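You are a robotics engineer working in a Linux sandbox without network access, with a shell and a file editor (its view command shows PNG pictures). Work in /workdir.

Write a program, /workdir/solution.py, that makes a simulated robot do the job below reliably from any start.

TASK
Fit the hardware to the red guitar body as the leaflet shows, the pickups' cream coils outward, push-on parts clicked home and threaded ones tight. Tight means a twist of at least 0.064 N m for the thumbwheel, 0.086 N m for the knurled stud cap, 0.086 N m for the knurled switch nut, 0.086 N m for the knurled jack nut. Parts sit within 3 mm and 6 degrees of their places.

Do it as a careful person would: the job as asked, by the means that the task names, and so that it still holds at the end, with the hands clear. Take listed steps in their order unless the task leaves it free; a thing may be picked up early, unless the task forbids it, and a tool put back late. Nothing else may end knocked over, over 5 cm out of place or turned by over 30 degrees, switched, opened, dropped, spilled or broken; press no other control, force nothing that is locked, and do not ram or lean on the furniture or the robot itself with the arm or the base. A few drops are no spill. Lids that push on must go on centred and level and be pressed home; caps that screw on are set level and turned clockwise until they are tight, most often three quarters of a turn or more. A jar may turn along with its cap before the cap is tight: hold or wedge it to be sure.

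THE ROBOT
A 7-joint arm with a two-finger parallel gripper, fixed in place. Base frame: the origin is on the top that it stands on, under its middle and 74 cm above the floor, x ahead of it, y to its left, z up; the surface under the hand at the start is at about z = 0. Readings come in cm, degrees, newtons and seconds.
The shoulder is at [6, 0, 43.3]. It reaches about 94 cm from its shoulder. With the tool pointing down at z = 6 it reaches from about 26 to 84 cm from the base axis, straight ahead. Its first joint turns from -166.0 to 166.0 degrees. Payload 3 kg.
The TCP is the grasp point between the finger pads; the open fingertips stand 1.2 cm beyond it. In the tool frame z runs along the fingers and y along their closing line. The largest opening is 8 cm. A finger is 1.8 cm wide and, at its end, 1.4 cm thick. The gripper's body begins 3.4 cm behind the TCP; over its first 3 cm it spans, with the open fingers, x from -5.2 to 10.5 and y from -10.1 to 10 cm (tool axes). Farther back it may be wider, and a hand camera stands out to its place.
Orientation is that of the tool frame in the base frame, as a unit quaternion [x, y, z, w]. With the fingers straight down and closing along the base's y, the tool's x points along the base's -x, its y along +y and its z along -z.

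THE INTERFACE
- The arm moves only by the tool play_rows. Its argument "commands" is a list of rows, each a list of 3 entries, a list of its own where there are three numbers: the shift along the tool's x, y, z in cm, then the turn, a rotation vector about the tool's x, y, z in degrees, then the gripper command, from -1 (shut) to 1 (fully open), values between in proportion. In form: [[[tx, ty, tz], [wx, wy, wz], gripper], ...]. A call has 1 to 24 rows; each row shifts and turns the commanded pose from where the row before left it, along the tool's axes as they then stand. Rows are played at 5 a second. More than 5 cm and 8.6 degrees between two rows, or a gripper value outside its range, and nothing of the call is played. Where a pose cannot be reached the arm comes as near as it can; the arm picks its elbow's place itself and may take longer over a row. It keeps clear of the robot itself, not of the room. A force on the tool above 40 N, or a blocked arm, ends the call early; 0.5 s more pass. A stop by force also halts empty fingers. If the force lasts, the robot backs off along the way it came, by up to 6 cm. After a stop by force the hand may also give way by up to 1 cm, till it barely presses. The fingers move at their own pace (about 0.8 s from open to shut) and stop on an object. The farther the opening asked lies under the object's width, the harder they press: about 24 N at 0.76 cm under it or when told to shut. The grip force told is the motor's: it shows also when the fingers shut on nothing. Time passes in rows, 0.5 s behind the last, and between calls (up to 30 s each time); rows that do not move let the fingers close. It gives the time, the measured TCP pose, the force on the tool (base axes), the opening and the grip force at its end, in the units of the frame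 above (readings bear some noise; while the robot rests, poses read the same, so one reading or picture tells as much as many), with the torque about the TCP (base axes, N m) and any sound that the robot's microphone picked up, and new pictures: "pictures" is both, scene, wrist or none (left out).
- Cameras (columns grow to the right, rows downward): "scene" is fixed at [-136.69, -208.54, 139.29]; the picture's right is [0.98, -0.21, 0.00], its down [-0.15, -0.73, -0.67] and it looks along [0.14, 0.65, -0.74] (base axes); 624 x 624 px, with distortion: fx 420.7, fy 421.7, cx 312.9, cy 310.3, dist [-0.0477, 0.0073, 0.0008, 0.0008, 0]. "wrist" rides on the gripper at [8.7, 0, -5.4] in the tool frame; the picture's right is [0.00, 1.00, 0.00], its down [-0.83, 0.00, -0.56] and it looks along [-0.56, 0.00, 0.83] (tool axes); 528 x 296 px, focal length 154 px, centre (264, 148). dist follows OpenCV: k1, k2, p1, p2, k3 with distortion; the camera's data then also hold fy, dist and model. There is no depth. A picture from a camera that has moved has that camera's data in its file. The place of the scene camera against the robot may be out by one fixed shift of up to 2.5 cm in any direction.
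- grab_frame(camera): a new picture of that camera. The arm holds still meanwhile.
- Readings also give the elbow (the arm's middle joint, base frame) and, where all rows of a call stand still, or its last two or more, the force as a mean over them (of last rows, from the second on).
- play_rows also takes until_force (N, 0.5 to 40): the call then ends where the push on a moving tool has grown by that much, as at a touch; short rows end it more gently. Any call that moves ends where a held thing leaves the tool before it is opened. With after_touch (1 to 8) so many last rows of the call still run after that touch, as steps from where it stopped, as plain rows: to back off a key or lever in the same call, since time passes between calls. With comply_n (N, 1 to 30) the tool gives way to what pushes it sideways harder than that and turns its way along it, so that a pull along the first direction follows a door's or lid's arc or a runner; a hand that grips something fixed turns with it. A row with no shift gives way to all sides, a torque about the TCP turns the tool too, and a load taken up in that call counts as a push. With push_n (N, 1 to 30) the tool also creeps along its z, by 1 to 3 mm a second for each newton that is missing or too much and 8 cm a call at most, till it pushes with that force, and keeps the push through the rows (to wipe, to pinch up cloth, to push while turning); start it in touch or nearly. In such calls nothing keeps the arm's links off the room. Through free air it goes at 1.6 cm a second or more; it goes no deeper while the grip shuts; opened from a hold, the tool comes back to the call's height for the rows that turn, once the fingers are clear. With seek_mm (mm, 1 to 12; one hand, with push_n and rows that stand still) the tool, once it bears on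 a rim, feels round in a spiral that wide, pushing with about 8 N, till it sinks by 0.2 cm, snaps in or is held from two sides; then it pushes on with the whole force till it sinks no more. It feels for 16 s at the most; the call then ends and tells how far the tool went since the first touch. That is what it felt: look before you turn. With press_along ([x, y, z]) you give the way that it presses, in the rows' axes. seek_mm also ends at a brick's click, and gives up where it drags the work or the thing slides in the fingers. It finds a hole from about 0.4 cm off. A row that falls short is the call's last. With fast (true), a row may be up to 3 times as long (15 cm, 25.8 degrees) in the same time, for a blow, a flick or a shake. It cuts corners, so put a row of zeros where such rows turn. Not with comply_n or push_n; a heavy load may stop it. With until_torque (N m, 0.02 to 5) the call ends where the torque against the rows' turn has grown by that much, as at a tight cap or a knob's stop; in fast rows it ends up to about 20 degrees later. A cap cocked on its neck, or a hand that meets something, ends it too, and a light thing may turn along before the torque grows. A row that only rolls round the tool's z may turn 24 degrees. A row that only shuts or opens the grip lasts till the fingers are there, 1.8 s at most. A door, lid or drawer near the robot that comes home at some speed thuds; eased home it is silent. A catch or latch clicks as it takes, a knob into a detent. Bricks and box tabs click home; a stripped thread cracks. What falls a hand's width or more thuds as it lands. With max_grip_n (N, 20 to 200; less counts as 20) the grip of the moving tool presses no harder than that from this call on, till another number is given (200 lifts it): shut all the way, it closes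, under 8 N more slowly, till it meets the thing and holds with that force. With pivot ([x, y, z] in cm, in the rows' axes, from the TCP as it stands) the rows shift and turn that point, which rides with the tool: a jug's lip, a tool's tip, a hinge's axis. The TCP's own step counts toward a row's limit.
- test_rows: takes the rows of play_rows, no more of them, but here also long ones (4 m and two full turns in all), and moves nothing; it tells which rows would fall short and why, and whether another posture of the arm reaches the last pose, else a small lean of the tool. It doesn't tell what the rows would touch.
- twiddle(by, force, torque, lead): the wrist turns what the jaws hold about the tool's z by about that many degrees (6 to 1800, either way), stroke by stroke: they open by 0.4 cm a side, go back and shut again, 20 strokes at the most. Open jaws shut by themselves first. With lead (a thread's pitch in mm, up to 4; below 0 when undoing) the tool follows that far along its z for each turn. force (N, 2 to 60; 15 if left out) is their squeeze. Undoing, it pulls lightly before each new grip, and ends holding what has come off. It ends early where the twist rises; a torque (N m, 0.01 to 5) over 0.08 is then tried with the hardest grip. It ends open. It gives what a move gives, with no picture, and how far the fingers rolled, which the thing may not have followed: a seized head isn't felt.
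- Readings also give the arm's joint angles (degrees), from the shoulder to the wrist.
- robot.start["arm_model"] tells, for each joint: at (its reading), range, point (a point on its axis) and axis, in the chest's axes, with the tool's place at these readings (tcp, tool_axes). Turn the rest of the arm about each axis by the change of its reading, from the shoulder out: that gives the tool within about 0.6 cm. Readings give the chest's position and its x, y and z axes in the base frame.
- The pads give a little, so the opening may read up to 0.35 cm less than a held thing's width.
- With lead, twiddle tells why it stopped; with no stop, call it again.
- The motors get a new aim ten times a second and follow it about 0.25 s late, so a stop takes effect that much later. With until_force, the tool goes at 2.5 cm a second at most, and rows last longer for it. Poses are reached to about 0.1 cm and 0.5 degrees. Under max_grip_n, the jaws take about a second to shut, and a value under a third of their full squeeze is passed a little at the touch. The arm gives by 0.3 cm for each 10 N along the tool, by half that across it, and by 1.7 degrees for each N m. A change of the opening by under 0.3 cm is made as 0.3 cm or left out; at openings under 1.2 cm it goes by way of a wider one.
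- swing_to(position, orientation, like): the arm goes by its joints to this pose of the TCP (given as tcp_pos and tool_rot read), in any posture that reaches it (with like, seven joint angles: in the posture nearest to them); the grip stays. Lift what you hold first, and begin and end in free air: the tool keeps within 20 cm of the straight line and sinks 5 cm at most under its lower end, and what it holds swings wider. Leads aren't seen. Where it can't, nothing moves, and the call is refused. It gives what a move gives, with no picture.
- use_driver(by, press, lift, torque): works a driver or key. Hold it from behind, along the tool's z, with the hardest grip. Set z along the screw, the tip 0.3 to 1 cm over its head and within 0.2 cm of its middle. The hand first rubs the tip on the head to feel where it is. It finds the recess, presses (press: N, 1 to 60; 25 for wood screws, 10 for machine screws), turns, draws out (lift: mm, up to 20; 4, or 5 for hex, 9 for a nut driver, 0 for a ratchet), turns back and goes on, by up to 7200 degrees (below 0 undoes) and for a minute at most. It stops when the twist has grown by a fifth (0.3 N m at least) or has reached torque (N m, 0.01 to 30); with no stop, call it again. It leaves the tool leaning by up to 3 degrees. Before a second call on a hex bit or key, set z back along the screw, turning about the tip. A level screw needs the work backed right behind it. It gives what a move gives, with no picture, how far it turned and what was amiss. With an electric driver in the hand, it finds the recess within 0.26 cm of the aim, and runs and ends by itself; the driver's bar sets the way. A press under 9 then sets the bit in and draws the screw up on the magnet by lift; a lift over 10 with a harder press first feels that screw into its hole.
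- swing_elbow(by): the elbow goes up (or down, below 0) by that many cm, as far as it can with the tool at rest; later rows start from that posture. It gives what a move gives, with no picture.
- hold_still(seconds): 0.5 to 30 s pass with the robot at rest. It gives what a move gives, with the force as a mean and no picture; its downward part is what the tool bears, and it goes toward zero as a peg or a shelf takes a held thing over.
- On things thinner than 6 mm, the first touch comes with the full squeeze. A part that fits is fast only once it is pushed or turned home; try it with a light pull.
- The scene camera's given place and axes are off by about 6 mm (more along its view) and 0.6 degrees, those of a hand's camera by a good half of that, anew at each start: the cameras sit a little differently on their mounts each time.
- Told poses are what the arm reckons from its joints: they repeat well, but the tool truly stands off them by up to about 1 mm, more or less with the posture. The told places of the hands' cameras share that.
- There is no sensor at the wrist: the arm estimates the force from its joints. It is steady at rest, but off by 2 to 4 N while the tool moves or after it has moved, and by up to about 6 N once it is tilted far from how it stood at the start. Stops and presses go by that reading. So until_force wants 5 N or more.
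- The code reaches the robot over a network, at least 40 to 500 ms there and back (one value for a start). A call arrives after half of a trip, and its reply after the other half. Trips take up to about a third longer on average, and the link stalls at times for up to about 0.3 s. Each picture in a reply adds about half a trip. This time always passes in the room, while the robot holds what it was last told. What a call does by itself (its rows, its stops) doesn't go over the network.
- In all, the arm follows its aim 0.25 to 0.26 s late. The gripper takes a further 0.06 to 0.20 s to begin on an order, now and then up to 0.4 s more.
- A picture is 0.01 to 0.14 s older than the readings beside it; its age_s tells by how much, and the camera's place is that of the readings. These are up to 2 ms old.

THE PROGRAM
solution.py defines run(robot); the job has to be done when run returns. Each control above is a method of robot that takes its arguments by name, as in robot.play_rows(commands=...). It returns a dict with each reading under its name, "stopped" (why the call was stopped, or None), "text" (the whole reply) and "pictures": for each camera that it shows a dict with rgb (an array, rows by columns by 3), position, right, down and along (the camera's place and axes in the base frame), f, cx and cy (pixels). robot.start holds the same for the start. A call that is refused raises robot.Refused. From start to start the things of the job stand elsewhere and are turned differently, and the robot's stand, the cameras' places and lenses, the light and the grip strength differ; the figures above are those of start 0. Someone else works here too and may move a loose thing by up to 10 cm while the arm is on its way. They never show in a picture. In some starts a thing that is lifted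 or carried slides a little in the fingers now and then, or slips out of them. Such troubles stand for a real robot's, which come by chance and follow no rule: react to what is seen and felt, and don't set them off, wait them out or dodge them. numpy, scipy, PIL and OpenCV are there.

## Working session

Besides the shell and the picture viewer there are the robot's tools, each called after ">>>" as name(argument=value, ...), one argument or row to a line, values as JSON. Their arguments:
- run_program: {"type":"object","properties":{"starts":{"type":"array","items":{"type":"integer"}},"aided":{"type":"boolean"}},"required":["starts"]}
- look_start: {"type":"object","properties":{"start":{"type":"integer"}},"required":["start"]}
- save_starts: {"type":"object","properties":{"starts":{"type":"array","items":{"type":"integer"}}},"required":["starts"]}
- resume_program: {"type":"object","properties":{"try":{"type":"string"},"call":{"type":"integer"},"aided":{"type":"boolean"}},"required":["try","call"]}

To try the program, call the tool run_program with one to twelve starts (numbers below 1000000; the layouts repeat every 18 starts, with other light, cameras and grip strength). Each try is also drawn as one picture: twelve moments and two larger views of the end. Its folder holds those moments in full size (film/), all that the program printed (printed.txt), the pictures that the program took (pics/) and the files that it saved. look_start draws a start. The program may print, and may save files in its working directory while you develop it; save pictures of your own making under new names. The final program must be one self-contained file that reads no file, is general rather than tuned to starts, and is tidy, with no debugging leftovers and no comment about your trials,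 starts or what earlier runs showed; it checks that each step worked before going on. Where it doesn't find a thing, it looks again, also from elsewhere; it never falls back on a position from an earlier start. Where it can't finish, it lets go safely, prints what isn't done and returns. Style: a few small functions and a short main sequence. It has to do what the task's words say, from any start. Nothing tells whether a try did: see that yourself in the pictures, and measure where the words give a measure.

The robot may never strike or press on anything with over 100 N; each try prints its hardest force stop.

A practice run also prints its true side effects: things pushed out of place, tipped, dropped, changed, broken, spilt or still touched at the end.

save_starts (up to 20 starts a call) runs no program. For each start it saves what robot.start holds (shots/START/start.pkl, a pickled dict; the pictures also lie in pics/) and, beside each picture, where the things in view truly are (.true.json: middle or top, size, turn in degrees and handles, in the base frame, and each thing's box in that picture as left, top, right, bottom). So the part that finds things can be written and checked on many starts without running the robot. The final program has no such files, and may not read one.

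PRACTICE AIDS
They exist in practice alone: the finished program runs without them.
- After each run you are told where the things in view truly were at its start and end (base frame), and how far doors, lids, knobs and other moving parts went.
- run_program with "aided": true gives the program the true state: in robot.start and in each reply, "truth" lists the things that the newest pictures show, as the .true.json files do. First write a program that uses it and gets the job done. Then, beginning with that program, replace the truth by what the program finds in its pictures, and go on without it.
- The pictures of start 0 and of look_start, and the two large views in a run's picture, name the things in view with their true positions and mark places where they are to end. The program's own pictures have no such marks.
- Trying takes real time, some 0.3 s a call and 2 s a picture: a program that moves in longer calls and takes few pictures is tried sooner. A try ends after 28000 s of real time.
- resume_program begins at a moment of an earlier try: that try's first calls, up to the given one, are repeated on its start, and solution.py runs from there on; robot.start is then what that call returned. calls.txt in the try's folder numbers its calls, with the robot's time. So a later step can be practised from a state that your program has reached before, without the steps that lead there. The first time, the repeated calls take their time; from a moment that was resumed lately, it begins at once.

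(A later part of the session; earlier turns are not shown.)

```bash
cd /workdir/dev; cat src/p7_job.py
```

```text
# ---------------------------------------------------------------- the work

class Fitter:
    """Does the steps of the job, and keeps what it has learnt about the room and the camera."""

    def __init__(self, robot):
        self.arm, self.scene = Arm(robot), Scene()
        self.grey, self.mount, self.surveys, self.empty_views = None, np.zeros(6), 0, []
        self.calibrated = self.body_moved = False
        self.failures = 0  # at the present step

    def look(self):
        view = self.arm.view()
        view.mount = self.mount
        if self.grey is not None:
            view.classify(self.grey)
        return view

    def travel(self, goal, joints=None):
        """Bring the hand to a pose: straight if that is near and clear, else over everything by the joints."""
        arm, scene, points = self.arm, self.scene, self.arm.points()
        if joints is None:
            options, strain = postures(goal)
            if not len(options):
                raise Trouble("the arm cannot take that pose")
            joints = options[strain.argmin()]
        near, line = nearest_posture(goal, arm.joints), between(arm.pose, goal, 1)
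        if (near is not None and np.abs(near - joints).max() < 35 and len(line) < 14
                and gap(scene, line, points, steep=3) > min(gap(scene, line[[0, -1]], points, steep=3) - .1, .5)):
            return arm.move(goal, 2)
        leave, posture, arrive = route(scene, arm.pose, arm.joints, goal, joints, points)
        arm.follow(leave)
        arm.swing(posture)
        arm.follow(arrive)

    def look_round(self, poses):
        """Views from those of the poses that the arm can get to."""
        views = []
        for pose in poses:
            try:
                self.travel(pose)
                views.append(self.look())
            except Trouble as trouble:
                print(f"One viewpoint is left out: {trouble}.")
        return views

    def survey(self):
        """Find everything on the table: first from on high, then from closer by. The viewpoints differ each time."""
        scene, shift = self.scene, (0, 17, 8)[self.surveys % 3]
        self.surveys += 1
        self.arm.open(8)
        self.travel(viewpoint(heading(self.arm.pose[:2, 3] - SHOULDER[:2]), 33, 30, -34))
        views = self.look_round([viewpoint(azimuth - shift, 33, 30, -34) for azimuth in range(90, -110, -39)]
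                                + [viewpoint(azimuth + shift, 45, 38, -12) for azimuth in range(-90, 90, 34)])
        if self.grey is None:
            self.grey = table_colour(views)
            for view in views:
                view.classify(self.grey)
        scene.find_furniture(views)
        self.mount = self.mount if self.mount.any() else views[0].mount
        closer = self.look_round(close_viewpoints(scene, shift))
        views += [scene.shade(view) for view in closer + self.empty_views[-4:]]
        scene.find_parts(views, [kind for kind, _ in STEPS[len(scene.steps_done):]])
        dbg("survey", self.mount, len(views), len(scene.loose), report(scene))

    def calibrate(self):
        """Measure how the camera sits on the hand, by rolling the hand over the body."""
        arm, scene = self.arm, self.scene
        way = best(way_to(scene, scene.body.pose @ at(0, y, 13) @ spin @ pointing_down(), 7, rise=.1, sweep=240, plays=(1,))
                   for y in (-4, 0, 4) for spin in spins(45))
        if not way:
            raise Trouble("the hand has no room over the body")
        self.travel(way.contact, way.joints)
        views = [self.look()]
        for _ in range(3):
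            arm.swing(arm.joints + ROLL * 80)
            views.append(self.look())
        result = fit(views, BODY, scene.body.pose, (1, 1, .05, .1, .1, 15), mount_freedom=MOUNT_PLAY)
        dbg("calibrate", result.mount, result.pose[:3, 3], rotation_vector(result.pose), round(result.support, 2))
        if result.support < .3:
            raise Trouble("the guitar body is not where it was")
        self.mount, scene.body.pose, self.calibrated = result.mount, flat(result.pose), True

    def move_body(self, goal):
        """Take the body by the web between its cavities, and ease it to a new pose."""
        arm, scene, web = self.arm, self.scene, at(np.mean(CAVITIES), 0, 4.55, 90)
        for _ in range(4):
            way = best(way_to(scene, scene.body.pose @ web @ spin @ pointing_down(), 7.2, scene.body, 4.5, plays=(.4,))
                       for spin in spins(180))
            if not way:
                raise Trouble("the hand has no room to move the body")
            arm.open(way.opening)
            self.travel(way.hover, way.joints)
            self.find_body(self.look(), web)
            error = inv(scene.body.pose) @ goal
            yaw = heading(error[:2, 0])
            dbg("body to go", error[:2, 3], yaw)
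            if norm(error[:2, 3]) < .4 and abs(yaw) < 2:
                return
            contact = min(scene.body.pose @ web @ spins(180) @ pointing_down(), key=lambda pose: norm(pose - way.contact))
            arm.move(at(z=4.5) @ contact)
            arm.reach(contact)
            arm.pinch(6.25, .3)
            hold, snug = inv(scene.body.pose) @ arm.pose, arm.opening
            arm.drag(between(scene.body.pose, goal, 9, 1.2) @ hold)
            for _ in range(4):
                if arm.opening > snug + .04:  # the body lags behind the fingers; it comes round when rocked to and fro
                    arm.drag(np.array([goal @ at(.9 * np.sin(row * np.pi / 12)) for row in range(25)]) @ hold)
            scene.body.pose = flat(arm.pose @ inv(hold))
            arm.open(8)
            arm.rise(4.5)

    def find_body(self, view, seat):
        if not self.scene.follow_body(view, seat):
            raise Trouble("the guitar body is not where it was")

    def inspect(self, thing):
        """Find a part by looking at its place from several sides."""
        self.arm.open(8)
        views = [self.scene.shade(view) for view in self.look_round(side_views(self.scene, thing))]
        if not views or not self.scene.find_again(views, thing):
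            self.empty_views += views[:2]
            raise Trouble(f"the {thing.kind.name} is not where it was")

    def approach(self, kind, seat):
        """Bring the open hand over a part of this kind, making sure by sight of where it lies."""
        arm, scene = self.arm, self.scene
        things = [thing for thing in scene.loose if thing.kind is kind]
        if not things:
            raise Trouble(f"the {kind.name} is not in sight")
        for thing in things if self.failures else ():
            self.inspect(thing)
        plan = plan_step(scene, things, seat)
        arm.open(plan.take.opening)
        self.travel(*vantage(scene, plan.take))
        for attempt in range(5):
            before = plan.thing.pose
            if not scene.find_again([self.look()], plan.thing):
                self.inspect(plan.thing)
            change = inv(before) @ plan.thing.pose
            steady = attempt and norm(change[:3, 3]) < .15 and (kind.period == 15 or abs(wrap(heading(change[:2, 0]), kind.period)) < 5)
            plan = plan if steady else plan_step(scene, [plan.thing], seat)
            dbg("plan", kind.name, steady, round(plan.cost, 1), plan.final, plan.take.contact[:3, 3], plan.take.contact[:3, 2], round(plan.take.opening, 2))
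            arm.open(plan.take.opening)
            self.travel(plan.take.hover, plan.take.joints)
            if steady:
                return plan
        raise Trouble(f"the {kind.name} cannot be made out")

    def see_load(self, view, freedom, sags=(0,)):
        """Correct by sight how the part lies in the fingers; it may have sunk in them by one of `sags`."""
        tool, load = self.arm.pose, self.arm.load
        result = best_fit([view], load.kind, [at(z=-sag) @ tool @ load.pose for sag in sags],
                          freedom=freedom, frame=at(z=tool[2, 3]) @ flat(tool))
        dbg("held", len(sags), (inv(flat(tool)) @ (result.pose - tool @ load.pose))[:3, 3], rotation_vector(inv(tool) @ result.pose @ inv(load.pose)), "support", round(result.support, 2), off(load.kind, result.pose))
        if result.support > .35 and result.pose[2, 3] < (tool @ load.pose)[2, 3] + .05:
            load.pose = inv(tool) @ result.pose

    def take(self, plan):
        arm, scene = self.arm, self.scene
        arm.settle(plan.take.hover)
        arm.reach(plan.take.contact)
        try:
            arm.pinch(plan.grip.width, .14 if plan.final else .5)
        except Trouble:
            arm.open(plan.take.opening)
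            raise
        x, _, z = (inv(arm.pose) @ plan.take.contact)[:3, 3]
        arm.load = Thing(plan.thing.kind, at(x, 0, z) @ inv(plan.grip.pose))
        scene.loose.remove(plan.thing)
        if plan.thing.pose[2, 3] == PEG_TOP:
            scene.pegs.append(plan.thing)
        self.see_load(self.look(), PINCHED)
        arm.move(plan.take.hover, .7)

    def put_down(self, way):
        """Set what the hand holds on the table."""
        arm, load = self.arm, self.arm.load
        self.travel(way.hover, way.joints)
        arm.feel(way.contact)
        self.scene.loose.append(Thing(load.kind, flat(arm.pose @ load.pose)))
        arm.open(way.opening)
        arm.move(way.hover, 1)

    def fetch(self, kind, seat):
        """Get a part into the hand, with a grip that suits its seat; one that lies awkwardly is moved first."""
        for _ in range(4):
            plan = self.approach(kind, seat)
            self.take(plan)
            if plan.final:
                return plan.place
            self.put_down(plan.place)
        raise Trouble(f"the {kind.name} cannot be gripped the right way")

    def aim(self, way, seat):
        """See how the part lies in the fingers and where its seat is; give the pose that holds the one over the other."""
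        arm, load, view = self.arm, self.arm.load, self.look()
        self.see_load(view, CARRIED, (0, .35, .7))
        view.hide(apply(arm.pose, corners(load)))
        self.find_body(view, seat)
        part, goal = way.hover @ load.pose @ inv(load.kind.upend), self.scene.body.pose @ seat
        keyed = load.kind.period > 15 and load.kind is not TIP
        yaw = wrap(heading(goal[:2, 0]) - heading(part[:2, 0]), load.kind.period) * keyed
        return at(*goal[:2, 3], HOVER, yaw) @ at(*-part[:3, 3]) @ way.hover

    def place(self, way, seat):
        """Set the part in the hand on its seat, press it down and let go."""
        arm, kind, descent = self.arm, self.arm.load.kind, way.hover[2, 3] - way.contact[2, 3]
        dropped = descent < HOVER - seat[2, 3] - kind.rest - .05
        self.travel(way.hover, way.joints)
        arm.clicks = 0
        for _ in range(3):
            hover = self.aim(way, seat)
            contact = at(z=-descent) @ hover
            arm.settle(hover)
            arm.feel(at(z=0 if dropped else -.6) @ contact)
            dbg("touch", kind.name, bool(arm.stopped), dropped, (arm.pose - contact)[:3, 3])
            if arm.pose[2, 3] > contact[2, 3] + .28:
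                arm.press(9, seek_mm=3)
                dbg("sought", (arm.pose - contact)[:3, 3])
            if arm.pose[2, 3] < contact[2, 3] + .28:
                break
            arm.move(hover, 1)
        else:
            raise Trouble(f"the {kind.name} does not go onto its seat")
        if not dropped and not arm.clicks:
            arm.press(kind.click or 5, 9 if kind.click else 3)
            dbg("pressed", arm.clicks, (arm.pose - contact)[:3, 3])
        arm.open(way.opening)
        arm.move(hover, 1)

    def over_seat(self, way, seat):
        """Bring the empty hand over a seat; give the way's contact, corrected by sight."""
        self.arm.open(way.opening)
        self.travel(way.hover, way.joints)
        self.find_body(self.look(), seat)
        contact = at(*(self.scene.body.pose @ seat - way.contact)[:2, 3]) @ way.contact
        self.arm.settle(at(z=3) @ contact)
        return contact

    def tighten(self, kind, seat):
        """Spin a threaded part down to near the end, twist it until it bears the torque, and snug it up."""
        arm, scene = self.arm, self.scene
        contacts = scene.body.pose @ seat @ at(z=kind.twist_at) @ spins(15) @ pointing_down()
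        for sweep in (270, 180, 120, 60):
            if way := best(way_to(scene, contact, 2 * kind.radius, sweep=sweep, plays=(.85,)) for contact in contacts):
                break
        else:
            raise Trouble(f"the hand has no room to turn the {kind.name}")
        contact = self.over_seat(way, seat)
        arm.reach(contact)
        joints, width, strokes = arm.joints, 2 * kind.radius, int(np.ceil(kind.turns * 360 / sweep))
        for done in range(strokes):
            arm.stroke(at(z=kind.rest * (1 - done / strokes) / 2) @ contact, joints, (kind.turns * 360 - 25) / strokes, width, LIGHT_GRIP)
        for _ in range(kind.turns * 6 + 4):
            tight = arm.twist(contact, joints, 60, kind.torque * 1.25)
            dbg("twist", tight, arm.text.split("rolled:")[1][:6].strip(), (arm.pose - contact)[:3, 3])
            if tight:
                arm.stroke(contact, joints, 60, width, FIRM_GRIP)
                return arm.rise(3)
        raise Trouble(f"the {kind.name} does not get tight")

    def click_home(self, kind, seat):
        arm, scene = self.arm, self.scene
        height = apply(kind.upend, kind.points)[:, 2].max()
        ways = [(grip.cost, way_to(scene, scene.body.pose @ seat @ spin @ grip.pose, kind.span, plays=(0,)))
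                for grip in grips(kind.span, height, pitches=LEANS) for spin in spins(180 if kind.span else 30)]
        way = best(way._replace(cost=way.cost + cost) for cost, way in ways if way)
        if not way:
            raise Trouble(f"the hand has no room to press the {kind.name}")
        arm.open(way.opening)
        self.travel(way.hover, way.joints)
        arm.feel(at(z=-.5) @ way.contact)
        dbg("click touch", (arm.pose - way.contact)[:3, 3])
        for force in np.linspace(kind.click, 30, 3):
            if arm.pose[2, 3] < way.contact[2, 3] - .3:
                break
            arm.press(force, 9)
            dbg("click", force, arm.clicks, (arm.pose - way.contact)[:3, 3])
            if arm.clicks:
                break
        height = arm.pose[2, 3] - way.contact[2, 3]
        arm.move(way.hover, 1)
        if not -.3 < height < (.25 if arm.clicks else .15):
            raise Trouble(f"the {kind.name} does not click home")

    def is_seated(self, kind, seat, slack=0.0):
        """Look whether a part sits on its seat, or at most `slack` over it."""
        scene = self.scene
        way = next(filter(None, (way_to_place(scene, kind, seat, grip) for grip in kind.grips)), None)
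        if not way:
            raise Trouble(f"the hand has no room at the seat of the {kind.name}")
        self.arm.open(way.opening)
        self.travel(*vantage(scene, way))
        view = self.look()
        if not scene.follow_body(deepcopy(view), seat):
            return False
        due = scene.body.pose @ seat
        result = best_fit([view], kind, [due @ at(z=z) @ kind.upend for z in {0, slack}], freedom=(.15, .15, .3, 0, 0, 4), frame=due)
        error = inv(due) @ result.pose @ inv(kind.upend)
        dbg("seated", kind.name, error[:3, 3], round(heading(error[:2, 0]), 1), "support", round(result.support, 2), "like", round(likeness([view], kind, result.pose), 2), off(kind, due @ kind.upend))
        return (result.support + likeness([view], kind, result.pose) > .7 and norm(error[:2, 3]) < .3
                and -.35 < error[2, 3] < slack + .3 and abs(heading(error[:2, 0])) < 5)

    def let_go(self):
        """Get the hand empty and clear of things; what it holds is set down on the table."""
        arm = self.arm
        if arm.load:
            held = Thing(arm.load.kind, arm.pose @ arm.load.pose)
            way = way_to_put_down(self.scene, held, Grip(inv(arm.load.pose), arm.opening, 0), held.kind.grips[0])
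            if not way:
                raise Trouble(f"there is no place to put the {held.kind.name} down")
            self.put_down(way)
        elif not arm.aim:
            arm.open(arm.opening + .8)
        arm.move(at(z=np.clip(11 - arm.pose[2, 3], 0, 3)) @ arm.pose, 1)

    def do_step(self, kind, seat):
        """Fit one part, and check it."""
        self.arm.clicks = 0
        if self.failures:
            self.let_go()
        if not (self.failures and self.calibrated and self.is_seated(kind, seat, kind.rest)):
            if self.failures or not self.surveys:
                self.survey()
            if not self.calibrated:
                self.calibrate()
            if kind is PICKUP and not self.body_moved:
                self.body_moved = True
                if (goal := place_for_body(self.scene)) is not None:
                    self.move_body(goal)
            self.place(self.fetch(kind, seat), seat)
        if kind.turns:
            self.tighten(kind, seat)
        elif kind.click:
            self.click_home(kind, seat)
        elif not self.is_seated(kind, seat):
            raise Trouble(f"the {kind.name} does not sit right")
        dbg("check", (kind.turns or kind.click) and self.is_seated(kind, seat))
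        self.scene.steps_done.append((kind, seat))

    def withdraw(self):
        """Leave the hand empty, open and well over the body."""
        arm = self.arm
        try:
            self.let_go()
        except Trouble:
            arm.feel(at(z=FINGERTIP - arm.pose[2, 3]) @ arm.pose)
            arm.open(arm.opening + 1)
            arm.rise(8)
        arm.open(8)
        if self.scene.body:
            self.travel(self.scene.body.pose @ at(0, -5, 30, 90) @ pointing_down(-30) @ at(-8.7, 0, 5.4))


def run(robot):
    fitter = Fitter(robot)
    done = fitter.scene.steps_done
    dbg_resume(fitter)
    while len(done) < len(STEPS) and fitter.failures < 6:
        try:
            dbg_step(fitter, fitter.failures)
            fitter.do_step(*STEPS[len(done)])
            fitter.failures = 0
        except Trouble as trouble:
            print(f"At the {STEPS[len(done)][0].name}: {trouble}.")
            dbg("TROUBLE", trouble)
            fitter.failures += 1
    try:
        fitter.withdraw()
    except Trouble as trouble:
        print(f"The hand stays where it is: {trouble}.")
    left = [kind.name for kind, _ in STEPS[len(done):]]
    print(f"Not fitted: {', '.join(left)}." if left else "All the hardware is fitted.")
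    dbg(fitter.look() and "end")
```

```bash
cd /workdir/dev; cat src/p1_geometry.py src/p2_models.py
```

```text
"""Fits the hardware to the red guitar body, in the order of the leaflet.

Lengths are in cm and angles in degrees. A pose is a 4x4 matrix, in the base frame unless said otherwise.
"""
from collections import namedtuple
from copy import deepcopy
from dataclasses import dataclass, field
from functools import lru_cache
from itertools import islice, product

import cv2
import numpy as np
from scipy.interpolate import CubicSpline
from scipy.ndimage import gaussian_filter1d
from scipy.optimize import least_squares, linear_sum_assignment
from scipy.spatial import cKDTree
from scipy.spatial.transform import Rotation
from scipy.special import expit

inv, norm = np.linalg.inv, np.linalg.norm


class Trouble(Exception):
    """Something did not go as it should; the step may be tried again."""


class Refusal(Trouble):
    """The robot would not make a move; nothing has moved."""


# ---------------------------------------------------------------- geometry

X, Y, Z = range(3)


def turn(axis, degrees):
    """Turn about one axis; an array of angles gives an array of poses."""
    angle = np.radians(degrees)
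    pose = np.tile(np.eye(4), np.shape(angle) + (1, 1))
    i, j = (axis + 1) % 3, (axis + 2) % 3
    pose[..., i, i] = pose[..., j, j] = np.cos(angle)
    pose[..., j, i], pose[..., i, j] = np.sin(angle), -np.sin(angle)
    return pose


def spins(period):
    return turn(Z, np.arange(0, 360, period))


def at(x=0.0, y=0.0, z=0.0, yaw=0.0):
    pose = turn(Z, yaw)
    pose[:3, 3] = x, y, z
    return pose


def motion(values):
    """Pose of a shift (three numbers) and a rotation vector (three more)."""
    pose = at(*values[:3])
    pose[:3, :3] = Rotation.from_rotvec(values[3:6], degrees=True).as_matrix()
    return pose


def rotation_vector(pose):
    return Rotation.from_matrix(pose[:3, :3]).as_rotvec(degrees=True)


def apply(pose, points):
    return np.asarray(points) @ pose[:3, :3].T + pose[:3, 3]


def unit(vectors):
    return vectors / norm(vectors, axis=-1, keepdims=True)


def wrap(degrees, period=360):
    return (degrees + period / 2) % period - period / 2


def heading(vector):
    return np.degrees(np.arctan2(vector[1], vector[0]))


def lattice(*axes):
    return np.stack(np.meshgrid(*axes, indexing="ij"), -1)


def raised(xy, z):
    return np.concatenate([xy, np.broadcast_to(z, xy.shape[:-1])[..., None]], -1)


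def flat(pose):
    """The pose on the table that lies under this one."""
    return at(*pose[:2, 3], 0, heading(pose[:2, 0]))


def between(start, goal, step, degrees=8):
    """Poses on the straight way from one pose to another, at most `step` and `degrees` apart."""
    shift, twist = goal[:3, 3] - start[:3, 3], rotation_vector(inv(start) @ goal)
    shares = np.linspace(0, 1, 2 + int(max(norm(shift) / step, norm(twist) / degrees)))
    return np.array([at(*shift * share) @ start @ motion([0, 0, 0, *twist * share]) for share in shares])


def pointing_down(pitch=0.0):
    """Fingers down and closing along y, the camera looking along +x; a negative pitch raises the camera."""
    return turn(Y, 180 - pitch)


class Block(namedtuple("Block", "x y half_x half_y radius bottom top colour")):
    """An upright prism with rounded corners. One without a colour is a hole in those before it."""

    def outside(self, xy):
        """Signed distance from the rim, seen from above."""
        excess = np.abs(xy - (self.x, self.y)) - (self.half_x - self.radius, self.half_y - self.radius)
        return norm(np.maximum(excess, 0), axis=-1) + np.minimum(excess.max(-1), 0) - self.radius

    def rim(self):
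        """Points along the rim, anticlockwise."""
        angles = np.radians(np.arange(3, 366, 6))
        outward = np.c_[np.cos(angles), np.sin(angles)]
        corners = np.sign(outward) * (self.half_x - self.radius, self.half_y - self.radius)
        return evenly(corners + self.radius * outward + (self.x, self.y))


class Slab:
    """An upright prism with a smooth outline through the given points."""

    def __init__(self, points, bottom, top, colour):
        self.bottom, self.top, self.colour = bottom, top, colour
        knots = np.r_[0, np.cumsum(norm(np.diff(points, axis=0), axis=1) ** 0.5)]
        curve = CubicSpline(knots, points)(np.linspace(0, knots[-1], 600))
        self.outline = evenly(np.vstack([curve, curve[:1]]), 500)
        self.tree = cKDTree(self.outline)
        self.outward = unit(np.roll(self.outline, -1, 0) - np.roll(self.outline, 1, 0))[:, ::-1] * (1, -1)

    def outside(self, xy):
        distance, nearest = self.tree.query(xy)
        return distance * np.sign(((xy - self.outline[nearest]) * self.outward[nearest]).sum(-1))

    def rim(self):
        return self.outline[::2]


def evenly(loop, count=None):
    """Evenly spaced points along a line that ends where it began."""
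    length = np.r_[0, np.cumsum(norm(np.diff(loop, axis=0), axis=1))]
    places = np.linspace(0, length[-1], count or int(np.clip(length[-1] / 0.15, 12, 90)), endpoint=False)
    return np.stack([np.interp(places, length, column) for column in loop.T], 1)


def disc(radius, bottom, top, colour, x=0.0, y=0.0):
    return Block(x, y, radius, radius, radius, bottom, top, colour)


def hole(radius, top, x=0.0, y=0.0):
    return disc(radius, top, top, None, x, y)


# ---------------------------------------------------------------- the things

TABLE, RED, WOOD, BRASS, ORANGE, CREAM, CHROME, BLACK = range(8)
LIGHT, PALE, GLINT = 8, 9, 10  # all but TABLE and BLACK; BRASS, CREAM or CHROME; CHROME or a bright spot on grey
TINTS = np.array([  # log brightness, red over green and green over blue, each relative to the table
    (0, 0, 0), (-.18, .68, .06), (.03, .29, .40), (.1, .27, .76), (-.04, .53, .58), (.56, .1, .26),
    (.6, .03, .05), (-.68, .04, .05)])
BOARD_TOP, PEG_TOP, BODY_TOP = 0.8, 1.7, 4.2
FINGERTIP = 1.2

# The tool's pose in the frame of the part. With `aside`, the hand stands off to one side and the jaws sweep the part in.
Grip = namedtuple("Grip", "pose width cost aside", defaults=[0.0])


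@dataclass(eq=False)
class Kind:
    """A thing as it lies at rest: the origin is under its middle."""
    name: str
    blocks: list
    period: int = 360                  # it looks the same after this turn
    grips: list = field(default_factory=list)
    pegged: bool = False               # it waits on the pegs of a board
    drop: float = 0.0                  # it may be let go this far over its seat
    rest: float = 0.0                  # how far over its seat it stands before it is pushed or turned home
    turns: int = 0                     # length of its thread
    torque: float = 0.0                # twist that counts as tight, N m
    twist_at: float = 0.0              # height of the TCP over its seat for the last turns
    click: float = 0.0                 # push that clicks it home, N
    span: float = 0.0                  # opening at which the fingertips press on it
    upend: np.ndarray = field(default_factory=lambda: np.eye(4))  # its frame, seen from its seat
    hull: np.ndarray = None            # points that span its silhouette, if it has no flat face on top

    def __post_init__(self):
        self.solids = [block for block in self.blocks if block.colour is not None]
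        self.points = np.vstack([raised(block.rim()[::2], z) for block in self.solids for z in (block.bottom, block.top)])
        self.radius, self.height = norm(self.points[:, :2], axis=1).max(), self.points[:, 2].max()


@dataclass(eq=False)
class Thing:
    kind: Kind
    pose: np.ndarray


def grips(width, sole, x=0.0, y=0.0, yaw=0.0, pitches=(0,), cost=0.0):
    """Ways to pinch a part at (x, y), with the lowest edge of the fingers `sole` over its foot."""
    ways = []
    for pitch in pitches:
        tool = pointing_down(pitch) @ at(-.6 * np.clip(pitch / 45, -1, 1), 0, -.8)
        lowest = apply(tool, [(-.9, 0, FINGERTIP), (.9, 0, FINGERTIP)])[:, 2].min()
        ways.append(Grip(at(x, y, sole - lowest, yaw) @ tool, width, cost + abs(pitch) / 10))
    return ways


@lru_cache(None)
def rough_grips(kind):
    """Further ways to get hold of a part in an awkward place, good only for moving it; the easiest first."""
    ways = []
    for yaw in np.arange(0, 360, 7.5 if kind.radius < 2 else 90):
        long, width, _ = np.ptp(apply(at(yaw=-yaw), kind.points), axis=0)
        room = min(3.6 - width / 2, 2.8)
        for along, aside in product((0, -1, 1), (0, -.5, .5, -1, 1)):
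            x, y = at(yaw=yaw)[:2, 0] * along * np.clip(long / 2 - 1.3, .5, 4)
            ways += [way._replace(aside=aside * room) for way in
                     grips(width, min(kind.height / 10, .15), x, y, yaw, (0, 25, -25, -45, -52),
                           cost=2 * abs(along) + abs(aside * room) + 2 * (kind is TIP) * width) if room > 0]
    return sorted(ways, key=lambda way: way.cost)


def lying(profile, lean):
    """Pose and surface points of a turned shape, given as (height, radius) pairs, that lies on its side."""
    length, radius = np.max(profile, axis=0)
    pose = at(z=radius * 0.92) @ turn(Y, 90 - lean) @ at(z=-length / 2)
    spins = turn(Z, np.arange(0, 360, 15))
    return pose, apply(pose, np.vstack([spins[:, :3, :3] @ (r, 0, z) for z, r in profile]))


LEANS = (0, -15, 15, -30, -45)


def on_peg(width, below):
    """Grips that reach below a part while it is on its peg, and grips for when it lies flat."""
    return grips(width, -below, pitches=(0, 15)) + grips(width, .03, pitches=(0, 15), cost=2)


WHEEL = Kind("thumbwheel", [disc(.88, 0, .4, BRASS), hole(.25, .4)], 15, on_peg(1.75, .5),
             pegged=True, rest=.4, turns=6, torque=.064, twist_at=1.05)
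TAILPIECE = Kind("tailpiece", [Block(0, 0, 5, .85, .85, 0, .8, CHROME), hole(.35, .8, -4.1), hole(.35, .8, 4.1),
                               Block(0, 0, 2.88, .8, .1, .8, 1.4, CHROME)], 180, grips(1.7, .15, pitches=LEANS))
CAP = Kind("stud cap", [disc(.8, 0, 1.05, GLINT), disc(.68, 1.05, 1.25, GLINT)], 15,
           grips(1.55, .4) + grips(1.55, .1, pitches=LEANS[1:]), rest=.33, turns=3, torque=.086, twist_at=1.95)
BRIDGE = Kind("bridge", [Block(0, 0, 4.3, .6, .6, 0, .7, PALE), hole(.24, .7, -3.7), hole(.24, .7, 3.7),
                         Block(0, 0, 3.1, .6, .1, .7, 1.0, PALE), Block(0, 0, 3.05, .22, .05, 1.0, 1.25, PALE)],
              180, grips(1.2, .15, pitches=LEANS))
PICKUP = Kind("pickup", [Block(-.95, 0, .95, 3.45, .95, 0, 2.3, BLACK), Block(.95, 0, .95, 3.45, .95, 0, 2.3, CREAM)]
              + [disc(.27, 2.3, 2.3, CHROME, -.95, y) for y in np.arange(-2.5, 3)], 360,
              [way for yaw in range(0, 360, 90) for way in grips(3.8 if yaw % 180 else 6.9, 1.4, yaw=yaw, pitches=LEANS[:3])],
              drop=.6)
RING = Kind("pickup ring", [Block(0, 0, 2.3, 4.45, .4, 0, .7, CREAM), Block(0, 0, 1.93, 3.5, .1, .7, .7, None)], 180,
            grips(.9, .3, y=-3.98) + grips(.9, .3, y=3.98), pegged=True, drop=.75, rest=.05, click=20, span=7.2)
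DISC = Kind("switch disc", [disc(1.7, 0, .2, CREAM), hole(.62, .2)], 15, on_peg(3.35, .2), pegged=True, drop=.3)
SWITCH_NUT = Kind("switch nut", [disc(.98, 0, .6, BRASS), hole(.6, .6)], 15, on_peg(1.95, .3),
                  pegged=True, rest=.52, turns=6, torque=.086, twist_at=1.38)
JACK_PLATE = Kind("jack plate", [Block(0, 0, 1.8, 1.8, .5, 0, .2, BLACK), hole(.5, .2)], 90, on_peg(3.6, .2),
                  pegged=True, drop=.3)
JACK_NUT = Kind("jack nut", [disc(.83, 0, .6, CHROME), hole(.5, .6)], 15, on_peg(1.7, .3),
                pegged=True, rest=.52, turns=6, torque=.086, twist_at=1.38)
CONTROL_PLATE = Kind("control plate", [Block(0, 0, 7.9, 1.7, 1.7, 0, .2, CHROME)]
                     + [hole(.48, .2, x) for x in (-6, -2, 2, 6)], 180,
                     [way for x in (0, -4, 4, -6, 6) for way in grips(3.4, -.2, x, cost=abs(x) / 4)
                      + grips(3.4, .03, x, cost=3 + abs(x) / 4)], pegged=True, drop=.8)
CREAM_KNOB, BLACK_KNOB = (
    Kind(name, [disc(1.2, 0, 1.2, colour), disc(1.1, 1.2, 1.4, colour), disc(.7, 1.4, 1.4, BRASS)], 15,
         grips(2.4, .7) + grips(2.4, .45, pitches=LEANS[1:]), drop=.2, rest=.1, click=14)
    for name, colour in (("cream knob", CREAM), ("black knob", BLACK)))
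TIP_AT_REST, TIP_HULL = lying([(0, .37), (1.28, .51), (1.68, .3)], 5)
TIP = Kind("switch tip", [Block(0, 0, .85, .48, .4, 0, .95, ORANGE)], 360,
           [Grip(at(.3, 0, .52) @ pointing_down(-50) @ at(.6, 0, -.9), 1.0, 0)],
           rest=.55, click=14, upend=inv(TIP_AT_REST), hull=TIP_HULL)

POSTS, STUDS = [(-5.91, 3.7), (-5.91, -3.7)], [(-10.51, 4.1), (-10.51, -4.1)]
SWITCH, JACK, CAVITIES = (15.09, 9.95), (-16.7, 6.6), (-1.53, 8.69)
CONTROLS = at(-8.72, -10.84, BODY_TOP, 8)
SHAFTS = [tuple(apply(CONTROLS, (x, 0, 0))[:2]) for x in (-6, -2, 2, 6)]
OUTLINE = [
    (19.0, 2.9), (17.9, 3.7), (16.9, 5.5), (17.73, 7.35), (20.48, 8.96), (21.52, 10.95), (20.16, 12.55), (16.25, 13.64),
    (11.04, 12.58), (6.38, 11.06), (1.75, 11.78), (-3.2, 14.66), (-9.1, 16.24), (-14.51, 15.21), (-18.44, 11.92),
    (-20.73, 6.88), (-21.41, .07), (-20.44, -6.79), (-18.15, -11.87), (-14.37, -15.13), (-9.42, -16.26), (-3.53, -14.91),
    (.65, -12.15), (4.86, -10.69), (9.48, -11.71), (13.57, -12.65), (17.19, -11.63), (18.18, -10.36), (17.62, -8.67),
    (15.69, -7.67), (14.41, -6.09), (15.28, -4.18), (17.7, -3.68), (19.1, -2.9)]
BODY = Kind("guitar body", [Slab(OUTLINE, 0, BODY_TOP, RED)]
            + [Block(x, 0, 2, 3.55, .3, BODY_TOP, BODY_TOP, None) for x in CAVITIES]
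            + [Block(16.3, 0, 4, 2.75, .4, BODY_TOP, BODY_TOP, None)])
FITTINGS = Kind("fittings of the body", [disc(.45, BODY_TOP, 6.2, CHROME, *xy) for xy in POSTS + STUDS]
                + [disc(.45, BODY_TOP, 5.4, BRASS, *xy) for xy in SHAFTS]
                + [disc(.6, BODY_TOP, 6.35, CHROME, *SWITCH), disc(.5, BODY_TOP, 5.05, CHROME, *JACK)]
                + [disc(.8, 1.4, 2.8, CHROME, *xy) for xy in ((-22, 0), (22.1, 10.8))])
BOARD = Kind("parts board", [Block(0, 0, 8, 8.5, .05, 0, BOARD_TOP, LIGHT)], 180)
LEAFLET_FOOT = Kind("leaflet", [Block(0, 0, 21, 7, .1, 0, 0, LIGHT)], 180)
LEAFLET = Kind("leaflet", [Block(0, 8.8 + z * .29, 22.5, 11.2 - z * .29, .1, z - 2, z, LIGHT) for z in range(2, 30, 2)],
               hull=np.array([(x, z * .577, z) for x in (-21, 21) for z in (0, 26.4)]))
STAND = Kind("robot stand", [disc(11, 0, 7, BLACK), Block(-2.42, 4.3, 17.08, 17.4, .1, 7, 10, BLACK),
                             Block(6, 0, 10.4, 9.6, 9.6, 10, 30, BLACK)])

SEARCH_ORDER = ([CONTROL_PLATE], [RING], [PICKUP], [TAILPIECE, BRIDGE], [DISC], [JACK_PLATE],
                [CREAM_KNOB, BLACK_KNOB, WHEEL, SWITCH_NUT, TIP, CAP, JACK_NUT])
STEPS = (  # what the leaflet shows: each part with its seat in the frame of the body
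    [(WHEEL, at(*xy, 4.7)) for xy in POSTS] + [(TAILPIECE, at(STUDS[0][0], 0, 4.6, 90))]
    + [(CAP, at(*xy, 5.4)) for xy in STUDS] + [(BRIDGE, at(POSTS[0][0], 0, 5.1, 90))]
    + [(PICKUP, at(CAVITIES[0], 0, 2.9, 180)), (PICKUP, at(CAVITIES[1], 0, 2.9))]
    + [(RING, at(x, 0, BODY_TOP)) for x in CAVITIES]
    + [(DISC, at(*SWITCH, BODY_TOP)), (SWITCH_NUT, at(*SWITCH, 4.4)), (TIP, at(*SWITCH, 5.45))]
    + [(JACK_PLATE, at(*JACK, BODY_TOP)), (JACK_NUT, at(*JACK, 4.4)), (CONTROL_PLATE, CONTROLS)]
    + [(kind, at(*xy, 4.6)) for kind, xy in zip((CREAM_KNOB, BLACK_KNOB) * 2, SHAFTS)])
```

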